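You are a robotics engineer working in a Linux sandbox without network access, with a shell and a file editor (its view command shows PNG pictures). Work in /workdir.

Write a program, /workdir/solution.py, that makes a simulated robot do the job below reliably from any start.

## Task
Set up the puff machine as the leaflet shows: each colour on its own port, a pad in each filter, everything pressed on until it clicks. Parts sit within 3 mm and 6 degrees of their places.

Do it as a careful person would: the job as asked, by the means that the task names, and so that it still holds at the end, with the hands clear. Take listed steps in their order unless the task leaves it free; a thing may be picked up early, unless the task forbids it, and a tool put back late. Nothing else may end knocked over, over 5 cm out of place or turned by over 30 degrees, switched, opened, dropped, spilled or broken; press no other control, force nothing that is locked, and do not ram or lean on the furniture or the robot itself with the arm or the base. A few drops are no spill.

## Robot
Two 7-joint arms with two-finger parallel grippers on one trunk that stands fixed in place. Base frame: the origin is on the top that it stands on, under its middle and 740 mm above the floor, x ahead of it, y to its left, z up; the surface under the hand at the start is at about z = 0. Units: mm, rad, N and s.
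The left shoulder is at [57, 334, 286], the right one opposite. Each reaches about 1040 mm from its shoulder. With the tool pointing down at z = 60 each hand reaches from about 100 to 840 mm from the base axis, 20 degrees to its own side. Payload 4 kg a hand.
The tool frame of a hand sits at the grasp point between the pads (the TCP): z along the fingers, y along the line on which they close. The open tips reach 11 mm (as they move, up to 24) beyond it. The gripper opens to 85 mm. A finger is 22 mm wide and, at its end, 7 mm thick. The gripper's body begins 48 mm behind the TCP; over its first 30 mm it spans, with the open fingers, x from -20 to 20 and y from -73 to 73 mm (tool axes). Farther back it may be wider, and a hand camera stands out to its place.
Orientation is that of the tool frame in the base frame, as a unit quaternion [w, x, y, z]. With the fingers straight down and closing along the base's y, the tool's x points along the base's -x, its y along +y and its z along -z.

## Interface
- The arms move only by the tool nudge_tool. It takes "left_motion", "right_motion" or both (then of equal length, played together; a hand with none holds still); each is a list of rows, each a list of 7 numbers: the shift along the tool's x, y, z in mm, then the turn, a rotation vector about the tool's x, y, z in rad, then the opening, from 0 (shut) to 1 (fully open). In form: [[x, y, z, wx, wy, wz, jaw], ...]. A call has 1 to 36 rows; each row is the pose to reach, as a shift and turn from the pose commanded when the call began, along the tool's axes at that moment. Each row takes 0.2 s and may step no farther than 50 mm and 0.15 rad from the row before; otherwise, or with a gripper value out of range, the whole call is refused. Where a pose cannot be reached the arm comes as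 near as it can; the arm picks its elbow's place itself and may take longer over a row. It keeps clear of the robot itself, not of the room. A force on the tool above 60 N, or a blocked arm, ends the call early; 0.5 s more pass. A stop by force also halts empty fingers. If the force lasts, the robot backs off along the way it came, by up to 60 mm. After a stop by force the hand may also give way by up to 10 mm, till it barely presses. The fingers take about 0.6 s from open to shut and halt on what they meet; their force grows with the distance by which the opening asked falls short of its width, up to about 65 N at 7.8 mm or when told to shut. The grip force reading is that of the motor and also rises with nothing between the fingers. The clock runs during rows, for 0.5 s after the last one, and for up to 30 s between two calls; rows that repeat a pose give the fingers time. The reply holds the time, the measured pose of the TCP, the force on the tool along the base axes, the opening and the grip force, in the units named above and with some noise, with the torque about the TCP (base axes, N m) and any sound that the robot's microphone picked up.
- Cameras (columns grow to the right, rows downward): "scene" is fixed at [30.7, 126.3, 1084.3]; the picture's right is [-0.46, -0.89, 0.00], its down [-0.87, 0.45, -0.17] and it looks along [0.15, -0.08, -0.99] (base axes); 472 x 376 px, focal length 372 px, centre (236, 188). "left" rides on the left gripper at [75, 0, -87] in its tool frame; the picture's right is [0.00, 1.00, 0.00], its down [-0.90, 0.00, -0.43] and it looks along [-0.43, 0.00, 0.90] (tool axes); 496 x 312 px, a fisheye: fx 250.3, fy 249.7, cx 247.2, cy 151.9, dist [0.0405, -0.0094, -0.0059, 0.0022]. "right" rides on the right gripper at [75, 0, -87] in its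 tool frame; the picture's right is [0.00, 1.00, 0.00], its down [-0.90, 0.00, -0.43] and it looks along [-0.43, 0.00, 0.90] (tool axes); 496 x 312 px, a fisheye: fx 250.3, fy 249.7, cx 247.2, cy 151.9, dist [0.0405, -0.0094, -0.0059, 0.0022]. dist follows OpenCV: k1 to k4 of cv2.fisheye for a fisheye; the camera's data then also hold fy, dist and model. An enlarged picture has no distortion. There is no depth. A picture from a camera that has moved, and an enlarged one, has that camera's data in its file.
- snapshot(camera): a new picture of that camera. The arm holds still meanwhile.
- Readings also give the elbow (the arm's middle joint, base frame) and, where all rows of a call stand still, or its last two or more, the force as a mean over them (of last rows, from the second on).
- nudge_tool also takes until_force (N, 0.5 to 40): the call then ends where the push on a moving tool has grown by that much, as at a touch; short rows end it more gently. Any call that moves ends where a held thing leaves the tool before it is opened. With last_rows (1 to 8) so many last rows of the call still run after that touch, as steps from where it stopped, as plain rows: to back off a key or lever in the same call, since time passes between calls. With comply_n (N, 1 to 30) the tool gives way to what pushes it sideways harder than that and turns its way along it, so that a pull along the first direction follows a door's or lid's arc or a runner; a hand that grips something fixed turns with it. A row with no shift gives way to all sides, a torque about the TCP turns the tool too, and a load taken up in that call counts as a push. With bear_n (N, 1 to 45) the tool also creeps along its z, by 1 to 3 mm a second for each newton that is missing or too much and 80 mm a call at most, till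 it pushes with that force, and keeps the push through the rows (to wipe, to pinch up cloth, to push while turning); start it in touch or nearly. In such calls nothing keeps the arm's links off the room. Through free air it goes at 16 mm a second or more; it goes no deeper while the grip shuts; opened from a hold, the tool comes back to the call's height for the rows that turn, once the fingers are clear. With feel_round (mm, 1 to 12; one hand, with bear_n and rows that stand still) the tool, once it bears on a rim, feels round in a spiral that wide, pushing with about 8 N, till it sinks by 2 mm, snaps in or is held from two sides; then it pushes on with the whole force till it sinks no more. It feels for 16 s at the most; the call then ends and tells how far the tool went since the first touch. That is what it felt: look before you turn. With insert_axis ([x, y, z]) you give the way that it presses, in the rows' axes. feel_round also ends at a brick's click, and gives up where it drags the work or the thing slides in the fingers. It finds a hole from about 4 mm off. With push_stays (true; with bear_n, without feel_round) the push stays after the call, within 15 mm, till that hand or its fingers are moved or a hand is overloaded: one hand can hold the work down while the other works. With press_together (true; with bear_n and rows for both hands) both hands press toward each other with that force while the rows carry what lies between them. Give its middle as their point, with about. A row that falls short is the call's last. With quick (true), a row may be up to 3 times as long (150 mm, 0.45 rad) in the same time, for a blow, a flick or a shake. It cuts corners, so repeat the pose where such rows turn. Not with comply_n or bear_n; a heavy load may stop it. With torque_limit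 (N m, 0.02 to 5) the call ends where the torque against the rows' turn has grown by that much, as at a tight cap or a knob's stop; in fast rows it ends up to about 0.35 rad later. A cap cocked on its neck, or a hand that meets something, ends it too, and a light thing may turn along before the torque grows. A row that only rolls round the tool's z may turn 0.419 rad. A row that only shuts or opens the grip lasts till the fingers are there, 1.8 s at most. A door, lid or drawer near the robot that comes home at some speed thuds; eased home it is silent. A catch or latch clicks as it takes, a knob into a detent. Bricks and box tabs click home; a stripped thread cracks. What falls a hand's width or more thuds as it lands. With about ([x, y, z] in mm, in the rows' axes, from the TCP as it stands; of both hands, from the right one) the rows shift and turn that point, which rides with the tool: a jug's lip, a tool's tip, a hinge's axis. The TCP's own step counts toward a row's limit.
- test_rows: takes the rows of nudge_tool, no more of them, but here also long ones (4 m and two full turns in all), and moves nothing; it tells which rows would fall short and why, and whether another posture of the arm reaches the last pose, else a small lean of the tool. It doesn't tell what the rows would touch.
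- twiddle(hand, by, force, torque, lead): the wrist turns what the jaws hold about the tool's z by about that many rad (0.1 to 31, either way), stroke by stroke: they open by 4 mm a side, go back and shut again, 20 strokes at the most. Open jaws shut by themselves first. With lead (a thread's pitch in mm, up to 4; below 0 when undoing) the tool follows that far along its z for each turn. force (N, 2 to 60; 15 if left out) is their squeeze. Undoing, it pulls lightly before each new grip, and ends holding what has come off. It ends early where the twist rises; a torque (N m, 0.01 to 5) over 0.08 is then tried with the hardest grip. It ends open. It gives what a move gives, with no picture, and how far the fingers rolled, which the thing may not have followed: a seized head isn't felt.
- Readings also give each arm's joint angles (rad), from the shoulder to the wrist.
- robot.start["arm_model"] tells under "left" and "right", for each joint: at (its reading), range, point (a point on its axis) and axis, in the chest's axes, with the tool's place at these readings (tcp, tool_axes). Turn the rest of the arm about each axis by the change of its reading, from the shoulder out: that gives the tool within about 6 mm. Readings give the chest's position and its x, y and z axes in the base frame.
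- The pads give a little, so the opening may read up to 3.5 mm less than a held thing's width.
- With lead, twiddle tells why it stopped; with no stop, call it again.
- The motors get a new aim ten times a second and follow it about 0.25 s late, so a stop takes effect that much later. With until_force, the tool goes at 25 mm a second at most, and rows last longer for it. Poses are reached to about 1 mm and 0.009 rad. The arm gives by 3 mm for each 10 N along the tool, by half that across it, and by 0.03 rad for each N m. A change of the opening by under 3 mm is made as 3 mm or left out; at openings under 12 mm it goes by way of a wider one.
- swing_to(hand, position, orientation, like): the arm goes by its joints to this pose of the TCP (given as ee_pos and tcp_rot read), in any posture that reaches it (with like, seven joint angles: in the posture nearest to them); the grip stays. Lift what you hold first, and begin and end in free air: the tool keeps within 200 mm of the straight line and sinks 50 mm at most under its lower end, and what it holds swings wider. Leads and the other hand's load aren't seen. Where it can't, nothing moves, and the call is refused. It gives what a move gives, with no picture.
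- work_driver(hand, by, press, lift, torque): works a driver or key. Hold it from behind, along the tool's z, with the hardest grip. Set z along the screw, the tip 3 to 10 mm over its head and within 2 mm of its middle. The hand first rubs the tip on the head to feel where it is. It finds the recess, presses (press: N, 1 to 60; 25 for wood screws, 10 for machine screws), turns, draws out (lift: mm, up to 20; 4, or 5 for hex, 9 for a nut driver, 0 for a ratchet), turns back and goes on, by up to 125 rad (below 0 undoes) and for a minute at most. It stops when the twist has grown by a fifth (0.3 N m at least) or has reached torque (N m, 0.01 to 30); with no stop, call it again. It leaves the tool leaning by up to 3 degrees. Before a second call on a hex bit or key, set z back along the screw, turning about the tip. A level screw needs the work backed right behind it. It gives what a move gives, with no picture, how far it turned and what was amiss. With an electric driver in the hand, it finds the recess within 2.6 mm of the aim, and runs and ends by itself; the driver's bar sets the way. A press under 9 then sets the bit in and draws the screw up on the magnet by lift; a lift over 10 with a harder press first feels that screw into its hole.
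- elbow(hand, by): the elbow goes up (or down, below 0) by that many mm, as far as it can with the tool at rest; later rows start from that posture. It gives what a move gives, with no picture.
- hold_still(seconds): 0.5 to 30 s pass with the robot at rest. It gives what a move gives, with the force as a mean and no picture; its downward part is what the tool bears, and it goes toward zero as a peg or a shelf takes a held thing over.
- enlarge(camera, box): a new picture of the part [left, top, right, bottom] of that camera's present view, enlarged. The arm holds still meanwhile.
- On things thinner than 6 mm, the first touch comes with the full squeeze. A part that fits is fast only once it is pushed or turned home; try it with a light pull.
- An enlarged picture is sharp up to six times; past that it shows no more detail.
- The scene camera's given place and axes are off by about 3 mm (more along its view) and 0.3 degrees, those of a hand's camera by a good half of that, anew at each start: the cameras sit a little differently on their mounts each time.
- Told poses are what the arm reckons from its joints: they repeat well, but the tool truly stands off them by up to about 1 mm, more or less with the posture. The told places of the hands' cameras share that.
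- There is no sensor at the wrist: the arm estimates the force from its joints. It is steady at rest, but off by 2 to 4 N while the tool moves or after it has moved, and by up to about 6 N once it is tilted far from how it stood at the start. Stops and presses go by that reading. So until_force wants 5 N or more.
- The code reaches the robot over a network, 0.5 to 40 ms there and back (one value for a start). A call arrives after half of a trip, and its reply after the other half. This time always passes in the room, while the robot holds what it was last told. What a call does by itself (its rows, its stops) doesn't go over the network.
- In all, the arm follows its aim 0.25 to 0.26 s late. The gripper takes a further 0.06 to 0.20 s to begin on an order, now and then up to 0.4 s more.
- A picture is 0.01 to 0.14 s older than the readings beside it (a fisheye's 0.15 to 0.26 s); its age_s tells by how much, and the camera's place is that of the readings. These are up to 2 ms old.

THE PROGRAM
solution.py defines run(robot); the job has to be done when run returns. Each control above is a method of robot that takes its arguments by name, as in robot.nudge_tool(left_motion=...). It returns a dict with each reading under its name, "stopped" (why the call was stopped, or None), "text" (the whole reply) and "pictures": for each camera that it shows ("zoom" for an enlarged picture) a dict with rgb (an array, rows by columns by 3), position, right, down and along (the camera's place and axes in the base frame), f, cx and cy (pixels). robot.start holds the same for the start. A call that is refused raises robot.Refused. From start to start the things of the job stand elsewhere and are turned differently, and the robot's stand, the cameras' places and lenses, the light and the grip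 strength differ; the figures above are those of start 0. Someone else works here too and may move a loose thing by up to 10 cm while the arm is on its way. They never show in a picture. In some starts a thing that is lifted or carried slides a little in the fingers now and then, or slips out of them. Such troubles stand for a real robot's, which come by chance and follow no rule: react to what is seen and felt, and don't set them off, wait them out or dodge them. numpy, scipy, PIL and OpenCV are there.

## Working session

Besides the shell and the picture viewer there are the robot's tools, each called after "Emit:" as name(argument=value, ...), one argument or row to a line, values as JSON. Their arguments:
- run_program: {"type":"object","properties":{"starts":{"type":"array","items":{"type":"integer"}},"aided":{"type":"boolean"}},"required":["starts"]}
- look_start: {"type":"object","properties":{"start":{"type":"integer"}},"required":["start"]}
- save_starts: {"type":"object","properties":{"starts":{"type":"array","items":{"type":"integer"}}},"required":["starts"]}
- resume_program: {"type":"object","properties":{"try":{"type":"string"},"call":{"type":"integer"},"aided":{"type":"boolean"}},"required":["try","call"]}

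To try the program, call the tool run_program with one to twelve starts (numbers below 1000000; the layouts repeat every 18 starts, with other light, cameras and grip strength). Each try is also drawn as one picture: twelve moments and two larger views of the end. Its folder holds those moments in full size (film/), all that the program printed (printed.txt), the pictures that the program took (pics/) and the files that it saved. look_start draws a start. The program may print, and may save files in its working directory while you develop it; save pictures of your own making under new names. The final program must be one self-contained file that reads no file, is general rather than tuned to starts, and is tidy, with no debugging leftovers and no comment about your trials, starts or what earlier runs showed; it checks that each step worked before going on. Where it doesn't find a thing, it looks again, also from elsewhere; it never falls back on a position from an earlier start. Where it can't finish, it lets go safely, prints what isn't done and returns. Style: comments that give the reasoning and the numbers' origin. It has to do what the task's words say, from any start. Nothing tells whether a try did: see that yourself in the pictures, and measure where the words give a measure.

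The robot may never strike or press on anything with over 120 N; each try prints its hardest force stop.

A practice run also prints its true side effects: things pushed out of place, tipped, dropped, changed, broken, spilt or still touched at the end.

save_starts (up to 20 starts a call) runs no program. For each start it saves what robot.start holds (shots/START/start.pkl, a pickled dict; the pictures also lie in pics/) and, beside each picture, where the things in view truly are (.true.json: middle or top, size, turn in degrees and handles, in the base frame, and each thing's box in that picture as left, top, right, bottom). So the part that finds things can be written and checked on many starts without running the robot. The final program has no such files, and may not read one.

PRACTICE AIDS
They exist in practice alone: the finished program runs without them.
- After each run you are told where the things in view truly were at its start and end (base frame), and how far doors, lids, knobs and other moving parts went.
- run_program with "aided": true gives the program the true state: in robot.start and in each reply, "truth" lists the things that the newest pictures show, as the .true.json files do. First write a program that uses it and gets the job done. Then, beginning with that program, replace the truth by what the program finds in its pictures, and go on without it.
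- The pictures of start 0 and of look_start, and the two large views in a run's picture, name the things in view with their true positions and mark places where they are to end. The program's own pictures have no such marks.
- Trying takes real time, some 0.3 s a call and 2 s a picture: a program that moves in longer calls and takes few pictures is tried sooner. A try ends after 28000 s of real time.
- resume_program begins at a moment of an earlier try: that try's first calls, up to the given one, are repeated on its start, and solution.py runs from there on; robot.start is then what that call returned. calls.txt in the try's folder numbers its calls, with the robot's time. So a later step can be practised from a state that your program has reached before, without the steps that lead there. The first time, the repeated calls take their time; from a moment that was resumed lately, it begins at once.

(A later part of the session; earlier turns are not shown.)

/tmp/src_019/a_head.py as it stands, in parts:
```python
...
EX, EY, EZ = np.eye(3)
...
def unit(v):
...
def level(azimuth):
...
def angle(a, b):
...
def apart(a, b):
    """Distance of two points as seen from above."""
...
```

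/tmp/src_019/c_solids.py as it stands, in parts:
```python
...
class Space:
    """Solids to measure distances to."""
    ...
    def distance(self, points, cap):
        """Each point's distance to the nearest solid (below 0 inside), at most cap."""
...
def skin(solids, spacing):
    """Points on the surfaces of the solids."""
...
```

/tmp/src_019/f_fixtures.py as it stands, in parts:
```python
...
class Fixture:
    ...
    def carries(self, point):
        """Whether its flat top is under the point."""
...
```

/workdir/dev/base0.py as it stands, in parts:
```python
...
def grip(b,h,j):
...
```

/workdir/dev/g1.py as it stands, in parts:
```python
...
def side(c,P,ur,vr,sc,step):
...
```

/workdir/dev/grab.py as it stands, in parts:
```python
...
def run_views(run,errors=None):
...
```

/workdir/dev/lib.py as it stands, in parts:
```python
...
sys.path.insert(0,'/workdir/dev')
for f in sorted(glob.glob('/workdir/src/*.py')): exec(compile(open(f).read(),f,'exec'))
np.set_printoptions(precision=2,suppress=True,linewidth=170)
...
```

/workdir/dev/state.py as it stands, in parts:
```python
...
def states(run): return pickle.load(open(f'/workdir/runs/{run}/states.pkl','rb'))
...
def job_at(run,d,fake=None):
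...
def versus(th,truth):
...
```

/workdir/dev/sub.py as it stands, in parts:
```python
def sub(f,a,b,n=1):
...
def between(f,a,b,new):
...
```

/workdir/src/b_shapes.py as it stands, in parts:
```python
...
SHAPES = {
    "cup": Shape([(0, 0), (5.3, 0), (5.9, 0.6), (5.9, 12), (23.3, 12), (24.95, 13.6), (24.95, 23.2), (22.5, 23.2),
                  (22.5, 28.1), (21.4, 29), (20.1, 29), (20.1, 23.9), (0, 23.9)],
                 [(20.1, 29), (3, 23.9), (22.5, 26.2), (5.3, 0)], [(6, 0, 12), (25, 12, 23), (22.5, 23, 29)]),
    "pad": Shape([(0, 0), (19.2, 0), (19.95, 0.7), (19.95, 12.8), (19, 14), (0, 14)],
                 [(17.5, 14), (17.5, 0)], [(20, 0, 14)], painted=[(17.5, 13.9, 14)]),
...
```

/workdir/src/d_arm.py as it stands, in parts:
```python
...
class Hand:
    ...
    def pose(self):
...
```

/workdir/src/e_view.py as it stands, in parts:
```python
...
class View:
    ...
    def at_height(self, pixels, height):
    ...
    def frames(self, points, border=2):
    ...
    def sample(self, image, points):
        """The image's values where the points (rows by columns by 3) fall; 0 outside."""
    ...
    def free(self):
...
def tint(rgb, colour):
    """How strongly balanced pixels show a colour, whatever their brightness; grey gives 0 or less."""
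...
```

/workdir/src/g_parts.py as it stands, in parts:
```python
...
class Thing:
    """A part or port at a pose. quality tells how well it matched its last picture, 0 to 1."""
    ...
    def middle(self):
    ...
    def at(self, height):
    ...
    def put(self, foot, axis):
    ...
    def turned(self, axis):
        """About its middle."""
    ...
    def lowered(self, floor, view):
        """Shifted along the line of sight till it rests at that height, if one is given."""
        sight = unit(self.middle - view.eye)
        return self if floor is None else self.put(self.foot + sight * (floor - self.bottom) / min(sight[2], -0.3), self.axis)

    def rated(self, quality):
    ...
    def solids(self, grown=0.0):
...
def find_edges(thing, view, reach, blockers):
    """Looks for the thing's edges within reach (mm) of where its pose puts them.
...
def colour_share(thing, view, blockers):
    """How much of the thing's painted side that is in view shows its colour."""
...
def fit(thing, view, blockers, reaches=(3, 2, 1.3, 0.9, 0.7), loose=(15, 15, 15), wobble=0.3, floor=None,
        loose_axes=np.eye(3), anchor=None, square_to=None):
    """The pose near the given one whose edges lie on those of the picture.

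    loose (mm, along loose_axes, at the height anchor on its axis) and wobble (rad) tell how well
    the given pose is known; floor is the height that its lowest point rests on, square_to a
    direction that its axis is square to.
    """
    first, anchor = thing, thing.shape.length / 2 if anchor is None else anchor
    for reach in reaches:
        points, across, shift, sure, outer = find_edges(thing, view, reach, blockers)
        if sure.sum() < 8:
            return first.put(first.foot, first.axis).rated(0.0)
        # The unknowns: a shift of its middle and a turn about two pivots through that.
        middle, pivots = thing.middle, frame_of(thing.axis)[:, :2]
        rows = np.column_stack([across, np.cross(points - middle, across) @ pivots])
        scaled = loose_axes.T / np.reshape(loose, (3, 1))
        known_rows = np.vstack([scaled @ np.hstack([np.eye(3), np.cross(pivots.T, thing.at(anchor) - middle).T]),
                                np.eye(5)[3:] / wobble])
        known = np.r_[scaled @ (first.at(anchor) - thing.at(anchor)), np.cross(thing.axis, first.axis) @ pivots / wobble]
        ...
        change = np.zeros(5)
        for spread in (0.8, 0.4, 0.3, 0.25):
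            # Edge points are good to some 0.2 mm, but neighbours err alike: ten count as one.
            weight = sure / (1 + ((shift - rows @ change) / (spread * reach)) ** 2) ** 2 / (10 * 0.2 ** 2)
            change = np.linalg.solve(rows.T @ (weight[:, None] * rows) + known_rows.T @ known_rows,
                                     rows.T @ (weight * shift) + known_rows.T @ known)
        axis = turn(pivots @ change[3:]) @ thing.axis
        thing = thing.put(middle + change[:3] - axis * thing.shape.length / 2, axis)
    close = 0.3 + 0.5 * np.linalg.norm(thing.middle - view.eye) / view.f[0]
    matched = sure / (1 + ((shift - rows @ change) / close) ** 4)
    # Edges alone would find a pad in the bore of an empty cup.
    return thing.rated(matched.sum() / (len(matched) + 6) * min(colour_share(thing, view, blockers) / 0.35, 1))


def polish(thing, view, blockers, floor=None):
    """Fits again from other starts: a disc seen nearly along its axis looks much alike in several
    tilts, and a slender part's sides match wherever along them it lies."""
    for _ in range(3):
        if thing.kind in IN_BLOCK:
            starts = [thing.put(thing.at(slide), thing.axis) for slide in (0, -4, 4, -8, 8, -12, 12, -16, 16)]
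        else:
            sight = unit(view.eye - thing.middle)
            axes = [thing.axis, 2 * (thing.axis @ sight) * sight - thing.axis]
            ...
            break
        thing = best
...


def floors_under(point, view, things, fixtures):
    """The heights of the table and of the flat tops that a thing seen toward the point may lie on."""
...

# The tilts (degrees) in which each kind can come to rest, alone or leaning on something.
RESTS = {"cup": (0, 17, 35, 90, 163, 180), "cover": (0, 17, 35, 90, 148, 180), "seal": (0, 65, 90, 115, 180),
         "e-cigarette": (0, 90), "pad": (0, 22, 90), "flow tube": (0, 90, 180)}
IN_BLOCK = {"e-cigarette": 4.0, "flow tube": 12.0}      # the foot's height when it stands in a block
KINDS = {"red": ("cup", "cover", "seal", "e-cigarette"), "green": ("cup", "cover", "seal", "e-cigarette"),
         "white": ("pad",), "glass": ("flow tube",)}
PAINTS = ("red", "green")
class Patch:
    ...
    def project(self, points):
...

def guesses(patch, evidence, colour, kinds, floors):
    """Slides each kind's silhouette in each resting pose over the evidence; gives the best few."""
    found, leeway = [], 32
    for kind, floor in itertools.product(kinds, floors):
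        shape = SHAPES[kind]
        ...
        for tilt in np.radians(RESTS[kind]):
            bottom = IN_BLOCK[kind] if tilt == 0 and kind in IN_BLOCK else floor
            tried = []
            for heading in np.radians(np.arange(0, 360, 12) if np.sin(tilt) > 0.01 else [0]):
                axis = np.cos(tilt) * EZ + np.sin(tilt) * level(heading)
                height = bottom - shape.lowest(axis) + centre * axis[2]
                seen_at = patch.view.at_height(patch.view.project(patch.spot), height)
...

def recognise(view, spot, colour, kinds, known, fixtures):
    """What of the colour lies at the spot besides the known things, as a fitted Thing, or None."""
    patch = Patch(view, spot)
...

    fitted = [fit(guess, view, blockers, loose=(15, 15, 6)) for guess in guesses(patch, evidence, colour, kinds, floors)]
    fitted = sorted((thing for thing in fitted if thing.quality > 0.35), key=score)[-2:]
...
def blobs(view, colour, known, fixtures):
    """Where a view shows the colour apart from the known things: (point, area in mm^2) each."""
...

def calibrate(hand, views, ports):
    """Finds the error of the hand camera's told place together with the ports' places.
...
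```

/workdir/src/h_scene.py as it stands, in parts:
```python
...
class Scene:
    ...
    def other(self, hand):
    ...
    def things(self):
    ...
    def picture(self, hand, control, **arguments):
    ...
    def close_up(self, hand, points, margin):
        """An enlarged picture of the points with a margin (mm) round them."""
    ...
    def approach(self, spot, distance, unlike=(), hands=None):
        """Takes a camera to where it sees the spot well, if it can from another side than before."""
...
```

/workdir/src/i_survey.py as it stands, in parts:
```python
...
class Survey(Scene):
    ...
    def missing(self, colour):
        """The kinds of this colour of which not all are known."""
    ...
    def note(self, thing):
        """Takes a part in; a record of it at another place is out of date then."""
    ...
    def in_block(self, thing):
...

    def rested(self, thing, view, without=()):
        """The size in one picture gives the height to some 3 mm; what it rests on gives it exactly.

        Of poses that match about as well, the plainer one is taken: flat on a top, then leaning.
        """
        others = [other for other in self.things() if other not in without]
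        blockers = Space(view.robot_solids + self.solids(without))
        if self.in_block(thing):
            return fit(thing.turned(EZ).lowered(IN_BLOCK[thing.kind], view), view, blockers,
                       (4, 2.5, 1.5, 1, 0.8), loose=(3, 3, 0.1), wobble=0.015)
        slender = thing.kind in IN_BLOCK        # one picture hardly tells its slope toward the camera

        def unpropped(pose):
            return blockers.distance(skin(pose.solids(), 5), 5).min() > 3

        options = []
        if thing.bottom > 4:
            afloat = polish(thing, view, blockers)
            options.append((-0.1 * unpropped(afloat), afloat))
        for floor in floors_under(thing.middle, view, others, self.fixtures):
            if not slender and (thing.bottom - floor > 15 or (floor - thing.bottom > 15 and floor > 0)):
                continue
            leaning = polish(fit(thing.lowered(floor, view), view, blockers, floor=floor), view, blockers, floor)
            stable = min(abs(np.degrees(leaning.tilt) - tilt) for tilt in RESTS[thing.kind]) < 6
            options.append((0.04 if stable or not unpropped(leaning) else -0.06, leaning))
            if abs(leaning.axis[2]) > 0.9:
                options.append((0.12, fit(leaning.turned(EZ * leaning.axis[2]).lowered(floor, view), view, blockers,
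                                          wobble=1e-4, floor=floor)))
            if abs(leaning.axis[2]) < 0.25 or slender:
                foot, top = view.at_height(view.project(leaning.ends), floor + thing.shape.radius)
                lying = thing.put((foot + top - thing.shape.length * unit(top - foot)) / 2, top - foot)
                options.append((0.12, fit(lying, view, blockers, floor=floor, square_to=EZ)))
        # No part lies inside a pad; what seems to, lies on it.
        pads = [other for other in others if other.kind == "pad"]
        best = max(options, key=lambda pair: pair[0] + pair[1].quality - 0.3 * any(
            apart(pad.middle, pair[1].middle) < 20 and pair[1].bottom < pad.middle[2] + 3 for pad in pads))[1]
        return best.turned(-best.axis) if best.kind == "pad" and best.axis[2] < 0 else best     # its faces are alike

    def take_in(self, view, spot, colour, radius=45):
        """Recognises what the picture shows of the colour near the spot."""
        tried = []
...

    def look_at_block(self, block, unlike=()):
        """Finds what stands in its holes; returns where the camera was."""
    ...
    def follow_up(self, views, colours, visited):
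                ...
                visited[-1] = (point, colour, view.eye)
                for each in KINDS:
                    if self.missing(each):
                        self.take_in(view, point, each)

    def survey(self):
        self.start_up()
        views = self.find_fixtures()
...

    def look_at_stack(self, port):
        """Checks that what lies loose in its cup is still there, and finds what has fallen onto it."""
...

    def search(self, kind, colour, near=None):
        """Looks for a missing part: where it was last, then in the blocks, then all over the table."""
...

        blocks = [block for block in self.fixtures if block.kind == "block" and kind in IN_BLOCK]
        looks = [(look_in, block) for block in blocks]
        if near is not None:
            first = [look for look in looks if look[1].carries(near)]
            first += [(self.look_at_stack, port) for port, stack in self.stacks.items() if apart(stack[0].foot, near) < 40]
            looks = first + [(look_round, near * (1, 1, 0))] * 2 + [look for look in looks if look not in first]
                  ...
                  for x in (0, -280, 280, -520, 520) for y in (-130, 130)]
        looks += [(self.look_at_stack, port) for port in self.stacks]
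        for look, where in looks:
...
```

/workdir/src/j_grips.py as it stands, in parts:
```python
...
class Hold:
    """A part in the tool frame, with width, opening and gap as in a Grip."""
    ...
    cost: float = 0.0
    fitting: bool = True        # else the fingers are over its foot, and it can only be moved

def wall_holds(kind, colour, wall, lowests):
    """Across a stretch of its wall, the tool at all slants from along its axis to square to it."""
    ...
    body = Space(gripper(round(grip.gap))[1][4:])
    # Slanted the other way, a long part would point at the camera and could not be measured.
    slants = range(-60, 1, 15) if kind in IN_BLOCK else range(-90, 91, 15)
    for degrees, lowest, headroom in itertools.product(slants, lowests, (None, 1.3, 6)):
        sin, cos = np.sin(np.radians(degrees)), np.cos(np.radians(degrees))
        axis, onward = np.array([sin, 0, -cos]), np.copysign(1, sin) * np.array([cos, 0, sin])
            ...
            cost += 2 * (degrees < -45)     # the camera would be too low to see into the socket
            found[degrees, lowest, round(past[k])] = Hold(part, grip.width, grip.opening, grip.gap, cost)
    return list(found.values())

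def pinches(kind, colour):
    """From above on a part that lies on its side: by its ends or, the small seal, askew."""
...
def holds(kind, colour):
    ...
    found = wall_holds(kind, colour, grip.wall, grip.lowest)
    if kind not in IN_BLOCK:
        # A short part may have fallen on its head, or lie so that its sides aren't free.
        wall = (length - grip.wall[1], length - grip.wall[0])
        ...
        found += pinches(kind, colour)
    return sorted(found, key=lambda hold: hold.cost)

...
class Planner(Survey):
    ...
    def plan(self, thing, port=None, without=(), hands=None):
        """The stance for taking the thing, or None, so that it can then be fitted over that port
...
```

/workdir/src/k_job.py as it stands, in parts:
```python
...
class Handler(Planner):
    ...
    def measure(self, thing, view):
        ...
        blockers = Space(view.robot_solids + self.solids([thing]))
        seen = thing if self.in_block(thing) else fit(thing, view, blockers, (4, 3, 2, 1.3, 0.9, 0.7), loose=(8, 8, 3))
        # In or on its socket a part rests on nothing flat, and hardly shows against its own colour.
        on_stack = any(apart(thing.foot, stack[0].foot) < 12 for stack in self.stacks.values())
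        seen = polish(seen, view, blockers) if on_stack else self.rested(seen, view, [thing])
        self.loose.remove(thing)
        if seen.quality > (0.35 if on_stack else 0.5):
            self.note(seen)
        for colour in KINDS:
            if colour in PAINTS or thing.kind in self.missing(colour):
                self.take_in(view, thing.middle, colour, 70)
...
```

```bash
cd /workdir && cat > /tmp/e.py <<'E'
exec(open('/workdir/dev/sub.py').read())
g='src/g_parts.py'
sub(g,'''        sight = unit(self.middle - view.eye)
        return self if floor is None else self.put(self.foot + sight * (floor - self.bottom) / min(sight[2], -0.3), self.axis)
''','''        if floor is None:
            return self
        sight = unit(self.middle - view.eye)
        return self.put(self.foot + sight * (floor - self.bottom) / min(sight[2], -0.3), self.axis)
''')
sub(g,'''    """The pose near the given one whose edges lie on those of the picture.
''','''    """The pose near the given one whose edges lie on those of the picture, or of a list of them.
''')
sub(g,'''    for reach in reaches:
        points, across, shift, sure, outer = find_edges(thing, view, reach, blockers)
        if sure.sum() < 8:''','''    views = view if isinstance(view, list) else [view]
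    for reach in reaches:
        points, across, shift, sure, _ = map(np.concatenate, zip(*(find_edges(thing, each, reach, blockers) for each in views)))
        if sure.sum() < 8:''')
sub(g,'''    close = 0.3 + 0.5 * np.linalg.norm(thing.middle - view.eye) / view.f[0]
''','''    # Each picture errs by half a pixel, and its camera's place by some 0.3 mm.
    close = 0.3 * len(views) + 0.5 * np.linalg.norm(thing.middle - views[0].eye) / views[0].f[0]
''')
sub(g,'''    return thing.rated(matched.sum() / (len(matched) + 6) * min(colour_share(thing, view, blockers) / 0.35, 1))''',
'''    share = min(colour_share(thing, each, blockers) for each in views)
    return thing.rated(matched.sum() / (len(matched) + 6) * min(share / 0.35, 1))''')
sub(g,'''# The tilts (degrees) in which each kind can come to rest, alone or leaning on something.
RESTS = {"cup": (0, 17, 35, 90, 163, 180), "cover": (0, 17, 35, 90, 148, 180), "seal": (0, 65, 90, 115, 180),
         "e-cigarette": (0, 90), "pad": (0, 22, 90), "flow tube": (0, 90, 180)}
IN_BLOCK = {"e-cigarette": 4.0, "flow tube": 12.0}      # the foot's height when it stands in a block
''','''# The tilts (degrees) in which the short parts can come to rest, alone or leaning on something.
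RESTS = {"cup": (0, 17, 35, 90, 163, 180), "cover": (0, 17, 35, 90, 148, 180), "seal": (0, 65, 90, 115, 180),
         "pad": (0, 22, 90)}
RODS = {"e-cigarette": 4.0, "flow tube": 12.0}      # the slender parts, and their feet's height in a block
''')
sub(g,'''            bottom = IN_BLOCK[kind] if tilt == 0 and kind in IN_BLOCK else floor
''','')
sub(g,'height = bottom - shape.lowest(axis)','height = floor - shape.lowest(axis)')
sub(g,'''def guesses(patch, evidence, colour, kinds, floors):
    """Slides each kind's silhouette''','''def guesses(patch, evidence, colour, floors):
    """Slides each short kind's silhouette''')
sub(g,'itertools.product(kinds, floors):','itertools.product([kind for kind in KINDS[colour] if kind in RESTS], floors):')
sub(g,'''def recognise(view, spot, colour, kinds, known, fixtures):
    """What of the colour lies at the spot besides the known things, as a fitted Thing, or None."""''','''def recognise(view, spot, colour, known, fixtures):
    """The short part of the colour that lies at the spot besides the known things, or None."""''')
sub(g,'guesses(patch, evidence, colour, kinds, floors)]','guesses(patch, evidence, colour, floors)]')
sub(g,'''def calibrate(''','''def triangulate(kind, colour, views, spot, known, fixtures):
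    """The slender part near the spot, from two pictures from different sides, or None."""
    blockers = Space([solid for view in views for solid in view.robot_solids]
                     + [solid for other in known + fixtures for solid in other.solids()])
    crossings = []
    for pair in itertools.product(*(blobs(view, colour, known, fixtures) for view in views)):
        rays = [unit(point - view.eye) for (point, _), view in zip(pair, views)]
        squares = [np.eye(3) - np.outer(ray, ray) for ray in rays]
        centre = np.linalg.lstsq(sum(squares), sum(square @ view.eye for square, view in zip(squares, views)), rcond=None)[0]
        if np.linalg.norm(squares[0] @ (centre - views[0].eye)) < 10 and -10 < centre[2] < 170 and apart(centre, spot) < 110:
            crossings.append((pair[0][1] * pair[1][1], centre))
    _, low, high = SHAPES[kind].painted[0]
    axes = np.array([np.cos(tilt) * EZ + np.sin(tilt) * level(heading) for tilt in np.radians(np.arange(0, 91, 5))
                     for heading in np.radians(np.arange(0, 360, 4))])
    found = []
    for _, centre in sorted(crossings, key=lambda crossing: -crossing[0])[:2]:
        lines = centre + axes[:, None] * np.linspace(low - high, high - low, 15)[:, None] / 2
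        cover = sum(view.sample(cv2.GaussianBlur(np.clip(tint(view.rgb, colour), 0, 0.2), (0, 0), 6), lines) for view in views)
        axis = axes[cover.sum(axis=1).argmax()]
        for way in (axis, -axis):
            guess = Thing(kind, colour, centre - way * (low + high) / 2, way)
            found.append(polish(fit(guess, views, blockers, (6, 4, 3, 2, 1.3, 0.9)), views, blockers))
    return max((thing for thing in found if thing.quality > 0.45), key=lambda thing: thing.quality, default=None)


def calibrate(''')
s='src/i_survey.py'
between(s,'    def rested(','    def look_at_block(','''    def rested(self, thing, view, without=()):
        """The size in one picture gives the height to some 3 mm; what it rests on gives it exactly.

        Of poses that match about as well, the plainer one is taken: flat on a top, then leaning.
        """
        others = [other for other in self.things() if other not in without]
        blockers = Space(view.robot_solids + self.solids(without))

        def unpropped(pose):
            return blockers.distance(skin(pose.solids(), 5), 5).min() > 3

        options = []
        if thing.bottom > 4:
            afloat = polish(thing, view, blockers)
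            options.append((-0.1 * unpropped(afloat), afloat))
        for floor in floors_under(thing.middle, view, others, self.fixtures):
            if thing.bottom - floor > 15 or (floor - thing.bottom > 15 and floor > 0):
                continue
            leaning = polish(fit(thing.lowered(floor, view), view, blockers, floor=floor), view, blockers, floor)
            stable = min(abs(np.degrees(leaning.tilt) - tilt) for tilt in RESTS[thing.kind]) < 6
            options.append((0.04 if stable or not unpropped(leaning) else -0.06, leaning))
            if abs(leaning.axis[2]) > 0.9:
                options.append((0.12, fit(leaning.turned(EZ * leaning.axis[2]).lowered(floor, view), view, blockers,
                                          wobble=1e-4, floor=floor)))
            if abs(leaning.axis[2]) < 0.25:
                foot, top = view.at_height(view.project(leaning.ends), floor + thing.shape.radius)
                lying = thing.put((foot + top - thing.shape.length * unit(top - foot)) / 2, top - foot)
                options.append((0.12, fit(lying, view, blockers, floor=floor, square_to=EZ)))
        # No part lies inside a pad; what seems to, lies on it.
        pads = [other for other in others if other.kind == "pad"]
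        best = max(options, key=lambda pair: pair[0] + pair[1].quality - 0.3 * any(
            apart(pad.middle, pair[1].middle) < 20 and pair[1].bottom < pad.middle[2] + 3 for pad in pads))[1]
        return best.turned(-best.axis) if best.kind == "pad" and best.axis[2] < 0 else best     # its faces are alike

    def unexplained(self, view, spot, colour, radius):
        """Where the picture shows the colour near the spot apart from the known things, the largest first."""
        return [point for point, area in sorted(blobs(view, colour, self.things(), self.fixtures), key=lambda blob: -blob[1])
                if apart(point, spot) < radius + np.sqrt(area) / 2]

    def take_in(self, view, spot, colour, radius):
        """Recognises the short parts of the colour that the picture shows near the spot."""
        tried = []
        for _ in range(4 * (colour != "glass")):
            near = [point for point in self.unexplained(view, spot, colour, radius)
                    if all(apart(point, before) > 4 for before in tried)]
            if not near:
                break
            tried.append(near[0])
            thing = recognise(view, near[0], colour, self.things(), self.fixtures)
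            if thing and view.frames(thing.middle, 10):
                self.note(self.rested(thing, view))

    def take_in_rod(self, view, spot, colour, radius):
        """Places a missing slender part that the picture, just taken, may show near the spot.
        One picture hardly tells its slope toward the camera, so a second is taken from another side."""
        for kind, point in itertools.product(set(self.missing(colour)) & set(RODS), self.unexplained(view, spot, colour, radius)[:1]):
            sight = np.array([view.at_height(view.project(point), height) for height in (5, 100)])
            views = [self.close_up(view.hand, sight, 65)]
            views.append(self.close_up(self.approach(sight.mean(axis=0), 290, [view.eye] * 2, [view.hand]), sight, 65))
            thing = triangulate(kind, colour, views, point, self.things(), self.fixtures)
            if thing:
                floors = [0] + [fixture.top for fixture in self.fixtures if fixture.carries(thing.middle)]
                floor = RODS[kind] if self.in_block(thing) else min(floors, key=lambda floor: abs(thing.bottom - floor))
                self.note(thing.lowered(floor if abs(thing.bottom - floor) < 4 else None, view))

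''')
sub(s,'''                for each in KINDS:
                    if self.missing(each):
                        self.take_in(view, point, each)
''','''                for each in KINDS:
                    if self.missing(each):
                        self.take_in(view, point, each, 45)
                with contextlib.suppress(Trouble):
                    self.take_in_rod(view, point, colour, 70)
''')
between(s,'    def look_at_stack(','    def search(','''    def look_at_stack(self, port, rod_colour=None):
        """Checks that what lies loose in its cup is still there, and finds what has fallen onto it."""
        stack = self.stacks[port]
        top = stack[-1].at(stack[-1].shape.length)
        view = self.close_up(self.approach(top, 230), top, 70)
        if stack[-1].kind == "pad" and colour_share(stack[-1], view, Space(view.robot_solids)) < 0.2:
            self.last_seen["pad"] = stack.pop().middle
        spot = view.at_height(view.project(top), 14)
        for colour in KINDS:
            if colour in PAINTS or self.missing(colour):
                self.take_in(view, spot, colour, 60)
        if rod_colour:
            self.take_in_rod(view, spot, rod_colour, 70)

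''')
sub(s,'''        blocks = [block for block in self.fixtures if block.kind == "block" and kind in IN_BLOCK]
''','''        def look_on(port):
            self.look_at_stack(port, colour)

        blocks = [block for block in self.fixtures if block.kind == "block" and kind in IN_BLOCK]
''')
sub(s,'first += [(self.look_at_stack, port) for','first += [(look_on, port) for')
sub(s,'looks += [(self.look_at_stack, port) for','looks += [(look_on, port) for')
k='src/k_job.py'
between(k,'        seen = thing if self.in_block(thing) else fit(','        self.loose.remove(thing)','''        # In or on its socket a part rests on nothing flat, and hardly shows against its own colour.
        on_stack = any(apart(thing.foot, stack[0].foot) < 12 for stack in self.stacks.values())
        if thing.kind in RODS:      # its height and slope are known better than this one picture tells them
            seen = fit(thing, view, blockers, (4, 2.5, 1.5, 1, 0.8), loose=(3, 3, 0.2), wobble=0.015)
        else:
            seen = fit(thing, view, blockers, (4, 3, 2, 1.3, 0.9, 0.7), loose=(8, 8, 3))
            seen = polish(seen, view, blockers) if on_stack else self.rested(seen, view, [thing])
''')
j='src/j_grips.py'
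sub(j,'''    # Slanted the other way, a long part would point at the camera and could not be measured.
    slants = range(-60, 1, 15) if kind in IN_BLOCK else range(-90, 91, 15)
    for degrees, lowest, headroom in itertools.product(slants, lowests, (None, 1.3, 6)):
''','''    for degrees, lowest, headroom in itertools.product(range(-90, 91, 15), lowests, (None, 1.3, 6)):
''')
sub(j,'''            found[degrees, lowest, round(past[k])] = Hold(part, grip.width, grip.opening, grip.gap, cost)
''','''            # Slanted the other way, a long part would point at the camera and could not be measured.
            fitting = kind not in RODS or -60 <= degrees <= 0
            found[degrees, lowest, round(past[k])] = Hold(part, grip.width, grip.opening, grip.gap, cost, fitting)
''')
between(j,'    if kind not in IN_BLOCK:\n','    return sorted(found','''    # A part may have fallen on its head, or lie so that the usual place to hold it isn't free.
    low, high = length - grip.wall[1], length - grip.wall[0]
    for hold in wall_holds(kind, colour, (low, high), list(np.arange(max(low - 3, 2), high - 5, 33))):
        found.append(dataclasses.replace(hold, part=hold.part.turned(-hold.part.axis), cost=hold.cost + 1, fitting=False))
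    if kind not in RODS:
        found += pinches(kind, colour)
''')
sub(j,'    fitting: bool = True        # else the fingers are over its foot, and it can only be moved','    fitting: bool = True        # else it is only good for moving the part')
import glob
for f in glob.glob('/workdir/src/*.py'):
    t=open(f).read(); open(f,'w').write(t.replace('IN_BLOCK','RODS'))
E
python /tmp/e.py && cat > /tmp/q.py <<'E'
exec(open('/workdir/dev/state.py').read())
def show(s):
    if s is None: return None
    return f'{s.hand.side} cost {s.cost:.1f} open {s.opening:.0f} axis {s.hold.part.axis} foot {s.hold.part.foot} lean {np.degrees(np.arccos(min(-s.axes[2,2],1))):.0f}'
run='021_start9'
V,fake=run_views(run); S=states(run)
d=[d for d in S if d['name']=='search' and d['k']==435][0]; job=job_at(run,d)
for a,b in ((441,445),(451,454),(441,454),(445,451)):
    t=time.time(); th=triangulate('e-cigarette','red',[V[a],V[b]],np.array([358,-368,14.]),job.things(),job.fixtures)
    print(a,b,round(angle(V[a].eye-(350,-360,20),V[b].eye-(350,-360,20)),2),th and (versus(th,V[b].truth),round(th.bottom,1)),round(time.time()-t,1))
job.loose.append(th); print(show(job.plan(th,'red'))); print(show(job.plan(th)))
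d=[d for d in S if d['name']=='search' and d['k']==746][0]; job=job_at(run,d)
for a,b in ((750,753),(750,757),(750,761)):
    th=triangulate('flow tube','glass',[V[a],V[b]],np.array([340,-84,14.]),job.things(),job.fixtures)
    print(a,b,round(angle(V[a].eye-(344,-84,80),V[b].eye-(344,-84,80)),2),th and (versus(th,V[b].truth),round(th.bottom,1)))
if th: job.loose.append(th); print(show(job.plan(th,'white')))
run='021_start0'
V,fake=run_views(run); S=states(run)
d=[d for d in S if d['name']=='search' and d['k']==737][0]; job=job_at(run,d)
print([(k,v.fisheye is None) for k,v in V.items() if 737<k<760])
Z=[k for k,v in V.items() if 737<k<760 and v.fisheye is None]
for a,b in itertools.combinations(Z,2):
    tr=[t for t in V[Z[-1]].truth if t['name']=='flow tube'][0]
    th=triangulate('flow tube','glass',[V[a],V[b]],np.array(tr['centre']),job.things(),job.fixtures)
    print(a,b,round(angle(V[a].eye-tr['centre'],V[b].eye-tr['centre']),2),th and (versus(th,[tr]),round(th.bottom,1),th.axis))
E
python /tmp/q.py
```

```text
441 445 0.8 ('q0.87 tilt 109.5/109 d[0.3, -0.6, 1.2]', np.float64(0.7)) 7.3
451 454 0.79 ('q0.90 tilt 109.4/109 d[0.1, -0.8, -0.4]', np.float64(-0.9)) 5.3
441 454 0.37 ('q0.91 tilt 128.8/109 d[0.2, -1.1, -3.3]', np.float64(-18.1)) 4.0
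445 451 0.51 ('q0.92 tilt 109.7/109 d[0.3, -0.5, 0.3]', np.float64(-0.5)) 4.4
right cost 10.8 open 25 axis [-0.87  0.   -0.5 ] foot [67.82  0.   66.07] lean 52
right cost 3.7 open 25 axis [ 1.  0. -0.] foot [-81.     0.    21.09] lean 20
750 753 0.3 ('q0.54 tilt 35.3/0 d[-20.7, 16.9, -75.3]', np.float64(-27.9))
750 757 0.29 ('q0.72 tilt 44.1/0 d[-22.3, 15.9, -50.2]', np.float64(1.1))
750 761 0.33 ('q0.71 tilt 51.0/0 d[-22.4, 20.3, -45.7]', np.float64(9.1))
right cost 2.9 open 38 axis [-0.5   0.   -0.87] foot [39.81  0.   93.09] lean 21
[(740, False), (743, True), (747, True), (750, False), (753, True), (757, True)]
743 747 0.72 None
743 753 0.95 None
743 757 0.72 None
747 753 0.45 None
747 757 0.68 None
753 757 0.46 ('q0.47 tilt 54.0/90 d[-0.6, -1.5, -3.3]', np.float64(-23.8), array([-0.06, -0.81,  0.59]))
```

```bash
cd /workdir; ls; ls runs | tail -20; wc -l src/*.py dev/*.py
```

```text
dev
pics
runs
shots
solution.py
src
start0
016_start0
017_start0
018_start1
018_start2
018_start3
018_start5
019_start1
019_start2
019_start3
019_start5
020_start1
020_start13
020_start17
020_start2
020_start6
020_start8
021_start0
021_start4
021_start7
021_start9
    67 src/a_head.py
    91 src/b_shapes.py
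   104 src/c_solids.py
   187 src/d_arm.py
    88 src/e_view.py
   205 src/f_fixtures.py
   412 src/g_parts.py
   238 src/h_scene.py
   322 src/i_survey.py
   205 src/j_grips.py
   413 src/k_job.py
   101 dev/base0.py
     4 dev/build.py
     9 dev/calls.py
    17 dev/caselib.py
    17 dev/cases.py
    38 dev/d1.py
    38 dev/dimfit.py
    19 dev/dims.py
    32 dev/fit0.py
    34 dev/g1.py
    24 dev/grab.py
    26 dev/ik1.py
    14 dev/k0.py
    42 dev/lib.py
    12 dev/m.py
    16 dev/mlstat.py
    19 dev/mont.py
     9 dev/pics.py
    30 dev/replay.py
    22 dev/state.py
     4 dev/sub.py
    10 dev/t0.py
    17 dev/t1.py
    21 dev/t2.py
    12 dev/t3.py
    11 dev/t4.py
    16 dev/t5.py
    18 dev/t6.py
    23 dev/x_drop.py
    14 dev/x_elbow.py
    29 dev/x_log.py
    24 dev/x_pano.py
    66 dev/x_run.py
    12 dev/x_survey.py
  3132 total
```

```bash
cd /workdir; cat src/a_head.py src/b_shapes.py src/c_solids.py
```

```text
"""Sets up the puff machine as its leaflet shows.

The leaflet's steps: a filter cup on each coloured port, a pad in each cup, a cover on each
cup, a seal in each cover, an e-cigarette in each seal, and the flow tube on the white port.

Every part is a body of revolution, so its pose is a foot point and an axis (pointing up once
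it is fitted), and its turn about that axis is free. The program surveys the table with the
hand cameras, calibrates them on the machine's ports, and then for each part: fits its model
to enlarged pictures, plans a grip that is clear of everything both on the table and on the
machine, measures the part in the fingers together with its socket, presses it on until it
snaps and looks at the result. Units: mm, rad, N; base frame unless said otherwise.
"""
import contextlib
import dataclasses
import functools
import itertools

import cv2
import numpy as np
from scipy import ndimage
from scipy.spatial.transform import Rotation

EX, EY, EZ = np.eye(3)


class Trouble(Exception):
    """A step did not work; the text says what was seen or felt."""


class Lost(Trouble):
    """A part was looked for all over the table in vain."""


def unit(v):
    v = np.asarray(v, float)
    return v / np.maximum(np.linalg.norm(v, axis=-1, keepdims=True), 1e-9)


def turn(vector):
    return Rotation.from_rotvec(vector).as_matrix()


def level(azimuth):
    return np.array([np.cos(azimuth), np.sin(azimuth), 0.0])


def angle(a, b):
    return float(np.arccos(np.clip(unit(a) @ unit(b), -1, 1)))


def apart(a, b):
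    """Distance of two points as seen from above."""
    return float(np.hypot(a[0] - b[0], a[1] - b[1]))


def frame_of(axis):
    """A rotation whose z is the axis and whose y is level."""
    y = np.cross(EZ, axis)
    y = unit(y) if np.linalg.norm(y) > 1e-6 else EY
    return np.column_stack([np.cross(y, axis), y, axis])


def shortest_turn(a, b):
    """The smallest rotation that takes direction a to direction b."""
    about = np.cross(a, b)
    about = unit(about) if np.linalg.norm(about) > 1e-6 else frame_of(a)[:, 1]
    return turn(about * angle(a, b))


# ---------------------------------------------------------------- what the things look like

class Shape:
    """A body of revolution.

    outline: (radius, height) corners from the axis at the foot round to the axis at the top.
    marks: those rings that show as clear edges inside the silhouette.
    drums: (radius, from, to) cylinders that enclose it, for clearances.
    painted: the cylinders that show its colour, if not all do.
    """
    CELL = 0.1

    def __init__(self, outline, marks, drums, painted=None):
        self.outline, self.drums, self.painted = np.array(outline, float), drums, painted or drums
        self.radius, self.length = self.outline.max(axis=0)
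        self.solid = np.zeros((int(self.length / self.CELL) + 4, int(self.radius / self.CELL) + 3), np.uint8)
        cv2.fillPoly(self.solid, [np.round(self.outline / self.CELL + (0, 1)).astype(np.int32)], 1)
        rings = sorted({ring for ring in outline if ring[0] > 0} | set(marks))
        points = []
        for r, h in rings:
            count = int(20 + 2.2 * r)
            points += [(r, h, 2 * np.pi * (k + 0.5) / count, (r, h) in marks) for k in range(count)]
        self.rings = np.array(points)
        # Outer walls show as straight edges where the view grazes them.
        self.walls = np.array([(r0, h) for (r0, h0), (r1, h1) in zip(outline, outline[1:])
                               if r0 == r1 > 0 and h1 - h0 > 3 for h in np.arange(h0 + 1, h1 - 0.5, 1.5)])

    def contains(self, points):
        column = (np.hypot(points[..., 0], points[..., 1]) / self.CELL + 0.5).astype(int)
        row = (points[..., 2] / self.CELL + 1.5).astype(int)
        return self.solid[np.clip(row, 0, len(self.solid) - 1), np.minimum(column, self.solid.shape[1] - 1)] > 0

    def edges(self, eye):
        """Edges seen from the eye (all in the shape's own frame).

        Gives their points, their directions across edge and view (outward on the silhouette),
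        and which of them lie on the silhouette.
        """
        r, h, around, marked = self.rings.T
        points = np.column_stack([r * np.cos(around), r * np.sin(around), h])
        along = np.column_stack([-np.sin(around), np.cos(around), 0 * h])
        r, h = self.walls.T
        off_axis = np.hypot(eye[0], eye[1])
        r, h = r[r < off_axis - 3], h[r < off_axis - 3]
        for side in (-1, 1):
            around = np.arctan2(eye[1], eye[0]) + side * np.arccos(r / off_axis)
            points = np.vstack([points, np.column_stack([r * np.cos(around), r * np.sin(around), h])])
            along = np.vstack([along, np.tile(EZ, (len(r), 1))])
            marked = np.r_[marked, np.ones(len(r))]
        to_eye = unit(eye - points)
        across = unit(np.cross(along, to_eye))
        steps = np.r_[0:2:0.4, 2:12:1.0, 12:60:2.5]
        front, behind = [], []
        for side in (-0.25, 0.25):
            beside = (points + side * across)[:, None]
            front.append(self.contains(beside + steps[2:, None] * to_eye[:, None]).any(axis=1))
            behind.append(self.contains(beside - steps[:, None] * to_eye[:, None]).any(axis=1))
        free = [~(f | b) for f, b in zip(front, behind)]
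        outer = free[0] != free[1]
        keep = outer | ((marked > 0) & ~(front[0] & front[1]))
        across[free[0]] *= -1
        return points[keep], across[keep], outer[keep]

    def lowest(self, axis):
        """Height of its lowest point over the foot when it points along the axis."""
        return float((self.outline[:, 1] * axis[2] - self.outline[:, 0] * np.hypot(*axis[:2])).min())


# All measured on calibrated, enlarged pictures and checked against the finger gap.
SHAPES = {
    "cup": Shape([(0, 0), (5.3, 0), (5.9, 0.6), (5.9, 12), (23.3, 12), (24.95, 13.6), (24.95, 23.2), (22.5, 23.2),
                  (22.5, 28.1), (21.4, 29), (20.1, 29), (20.1, 23.9), (0, 23.9)],
                 [(20.1, 29), (3, 23.9), (22.5, 26.2), (5.3, 0)], [(6, 0, 12), (25, 12, 23), (22.5, 23, 29)]),
    "pad": Shape([(0, 0), (19.2, 0), (19.95, 0.7), (19.95, 12.8), (19, 14), (0, 14)],
                 [(17.5, 14), (17.5, 0)], [(20, 0, 14)], painted=[(17.5, 13.9, 14)]),
    "cover": Shape([(0, 14), (22.9, 14), (22.9, 0), (26.15, 0), (26.15, 17), (24.3, 19), (10.5, 19),
                    (10.5, 28.3), (9.9, 29), (7.3, 29), (6.3, 27.8), (6.3, 19), (0, 19)],
                   [(6.3, 27.8), (10.5, 28.3), (22.9, 0)], [(26.4, 0, 19), (10.6, 19, 29)]),
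    "seal": Shape([(0, 0), (5.2, 0), (5.9, 0.75), (5.9, 9), (9.42, 9), (9.42, 24.4), (8.75, 25), (5.5, 25),
                   (4.45, 24), (4.45, 11), (0, 11)],
                  [(4.45, 24)], [(6, 0, 9), (9.5, 9, 25)]),
    "e-cigarette": Shape([(0, 0), (4, 0), (4.7, 0.7), (4.7, 103.3), (4, 104), (0, 104)],
                         [(4.7, 30), (4.7, 101)], [(4.7, 0, 104)], painted=[(4.7, 30, 101)]),
    "flow tube": Shape([(0, 0), (5.3, 0), (5.9, 0.6), (5.9, 12), (10.87, 12), (10.87, 22), (10.05, 22), (10.05, 82),
                        (10.87, 82), (10.87, 91), (10, 92), (0, 92)],
                       [(10, 92), (10.87, 82), (10.05, 22)], [(6, 0, 12), (11, 12, 92)], painted=[(7, 22, 82)]),
    "port": Shape([(0, 0), (15.9, 0), (15.9, 13), (14.9, 14), (7.35, 14), (6.15, 12.8), (6.15, 2), (0, 2)],
                  [(6.15, 12.8)], [(16, 0, 14)]),
}


# ---------------------------------------------------------------- room taken up by things and arms

def box(low, high, origin=np.zeros(3), axes=np.eye(3), round_=False):
    """A solid between two corners in the given frame; a round one is a drum about its z."""
    low, high = np.array(low, float), np.array(high, float)
    return origin + axes @ (low + high) / 2, axes, (high - low) / 2, round_


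def drum(radius, low, high, origin=np.zeros(3), axes=np.eye(3)):
    return box((-radius, -radius, low), (radius, radius, high), origin, axes, True)


def rod(start, end, radius):
    return drum(radius, 0, np.linalg.norm(end - start), start, frame_of(unit(end - start)))


def moved(solids, origin, axes):
    return [(origin + axes @ middle, axes @ own, half, round_) for middle, own, half, round_ in solids]


class Space:
    """Solids to measure distances to."""

    def __init__(self, solids):
        self.middle, self.axes, self.half, self.round = (np.array(column) for column in zip(*solids))

    def _distances(self, points, which):
        local = np.abs((points[None] - self.middle[which, None]) @ self.axes[which])
        out = local - self.half[which, None]
        round_ = self.round[which]
        out[round_, :, 0] = np.hypot(local[round_, :, 0], local[round_, :, 1]) - self.half[which][round_, :1]
        out[round_, :, 1] = -1e3
        return np.linalg.norm(np.maximum(out, 0), axis=2) + np.minimum(out.max(axis=2), 0)

    def distance(self, points, cap):
        """Each point's distance to the nearest solid (below 0 inside), at most cap."""
        middle = points.mean(axis=0, keepdims=True)
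        spread = np.linalg.norm(points - middle, axis=1).max()
        near = np.flatnonzero(self._distances(middle, np.arange(len(self.half)))[:, 0] < spread + cap)
        if len(near) == 0:
            return np.full(len(points), float(cap))
        return np.minimum(self._distances(points, near).min(axis=0), cap)

    def hides(self, points, eye):
        """Which of the points lie behind a solid as seen from the eye."""
        start = (points[None] - self.middle[:, None]) @ self.axes
        way = (eye - points)[None] @ self.axes
        way[np.abs(way) < 1e-6] = 1e-6
        half = self.half[:, None]
        first, last = np.sort([(-half - start) / way, (half - start) / way], axis=0)
        first, last = np.maximum(first.max(axis=2), 0), np.minimum(last.min(axis=2), 1)
        # A drum is met if the stretch through its box comes near enough to its axis.
        nearest = np.clip(-(start * way)[..., :2].sum(axis=2) / (way[..., :2] ** 2).sum(axis=2), first, last)
        off_axis = np.linalg.norm((start + nearest[..., None] * way)[..., :2], axis=2)
        return ((first < last) & (~self.round[:, None] | (off_axis < half[..., 0]))).any(axis=0)


def skin(solids, spacing):
    """Points on the surfaces of the solids."""
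    points = []
    for middle, axes, half, round_ in solids:
        ticks = [np.linspace(-h, h, int(np.ceil(2 * h / spacing)) + 1) for h in half]
        local = np.array(list(itertools.product(*ticks)))
        local = local[(np.abs(local) >= half - 1e-6).any(axis=1)]
        if round_:
            off_axis = np.maximum(np.hypot(local[:, 0], local[:, 1]), 1e-6)
            local[:, :2] *= (np.abs(local[:, :2]).max(axis=1) / off_axis)[:, None]
        points.append(middle + local @ axes.T)
    return np.vstack(points)


def tip_reach(gap):
    """How far the tips stand beyond the TCP: they ride on 57.5 mm links, 11 mm out when open."""
    return np.sqrt(57.5 ** 2 - (gap / 2 - 5.7) ** 2) - 33


@functools.lru_cache(maxsize=None)
def gripper(gap):
    """Fingers and body in the tool frame, as measured on side views of a hand."""
    w, e = gap / 2, tip_reach(gap)
    fingers, body = [], []
    for mirror in (np.eye(3), np.diag([1.0, -1, 1])):
        fingers += [box((-11, w, e - 7), (11, w + 7.5, e), axes=mirror),
                    box((-11, w, e - 41), (11, w + 13.5, e - 7), axes=mirror)]
        body += [box((-15, w - 2, e - 62), (15, w + 34, e - 41), axes=mirror),
                 box((-20, max(w - 20, 0), e - 80), (20, min(w + 48, 76), e - 62), axes=mirror)]
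    body += [box((-20, -66 - w / 4, -100), (20, 66 + w / 4, min(e - 80, -60))),
             box((-20, -28, -60), (20, 28, -48)), drum(39, -180, -100),
             box((35, -16, -130), (98, 16, -80)), box((-56, -16, -124), (-30, 16, -81)),
             box((35, -46, -178), (80, 46, -128))]
    return fingers, body


@functools.lru_cache(maxsize=None)
def gripper_skin(gap):
    fingers, body = gripper(gap)
    return skin(fingers, 5.5), skin(body, 15)


# The robot's own fixed parts: the two arm columns and the camera mast, which leans backward.
ROBOT_BASE = [drum(52, 0, 340, np.array([60.0, 330, 0])), drum(52, 0, 340, np.array([60.0, -330, 0])),
              drum(48, 0, 70), drum(62, 70, 130), drum(30, 130, 600)]
```

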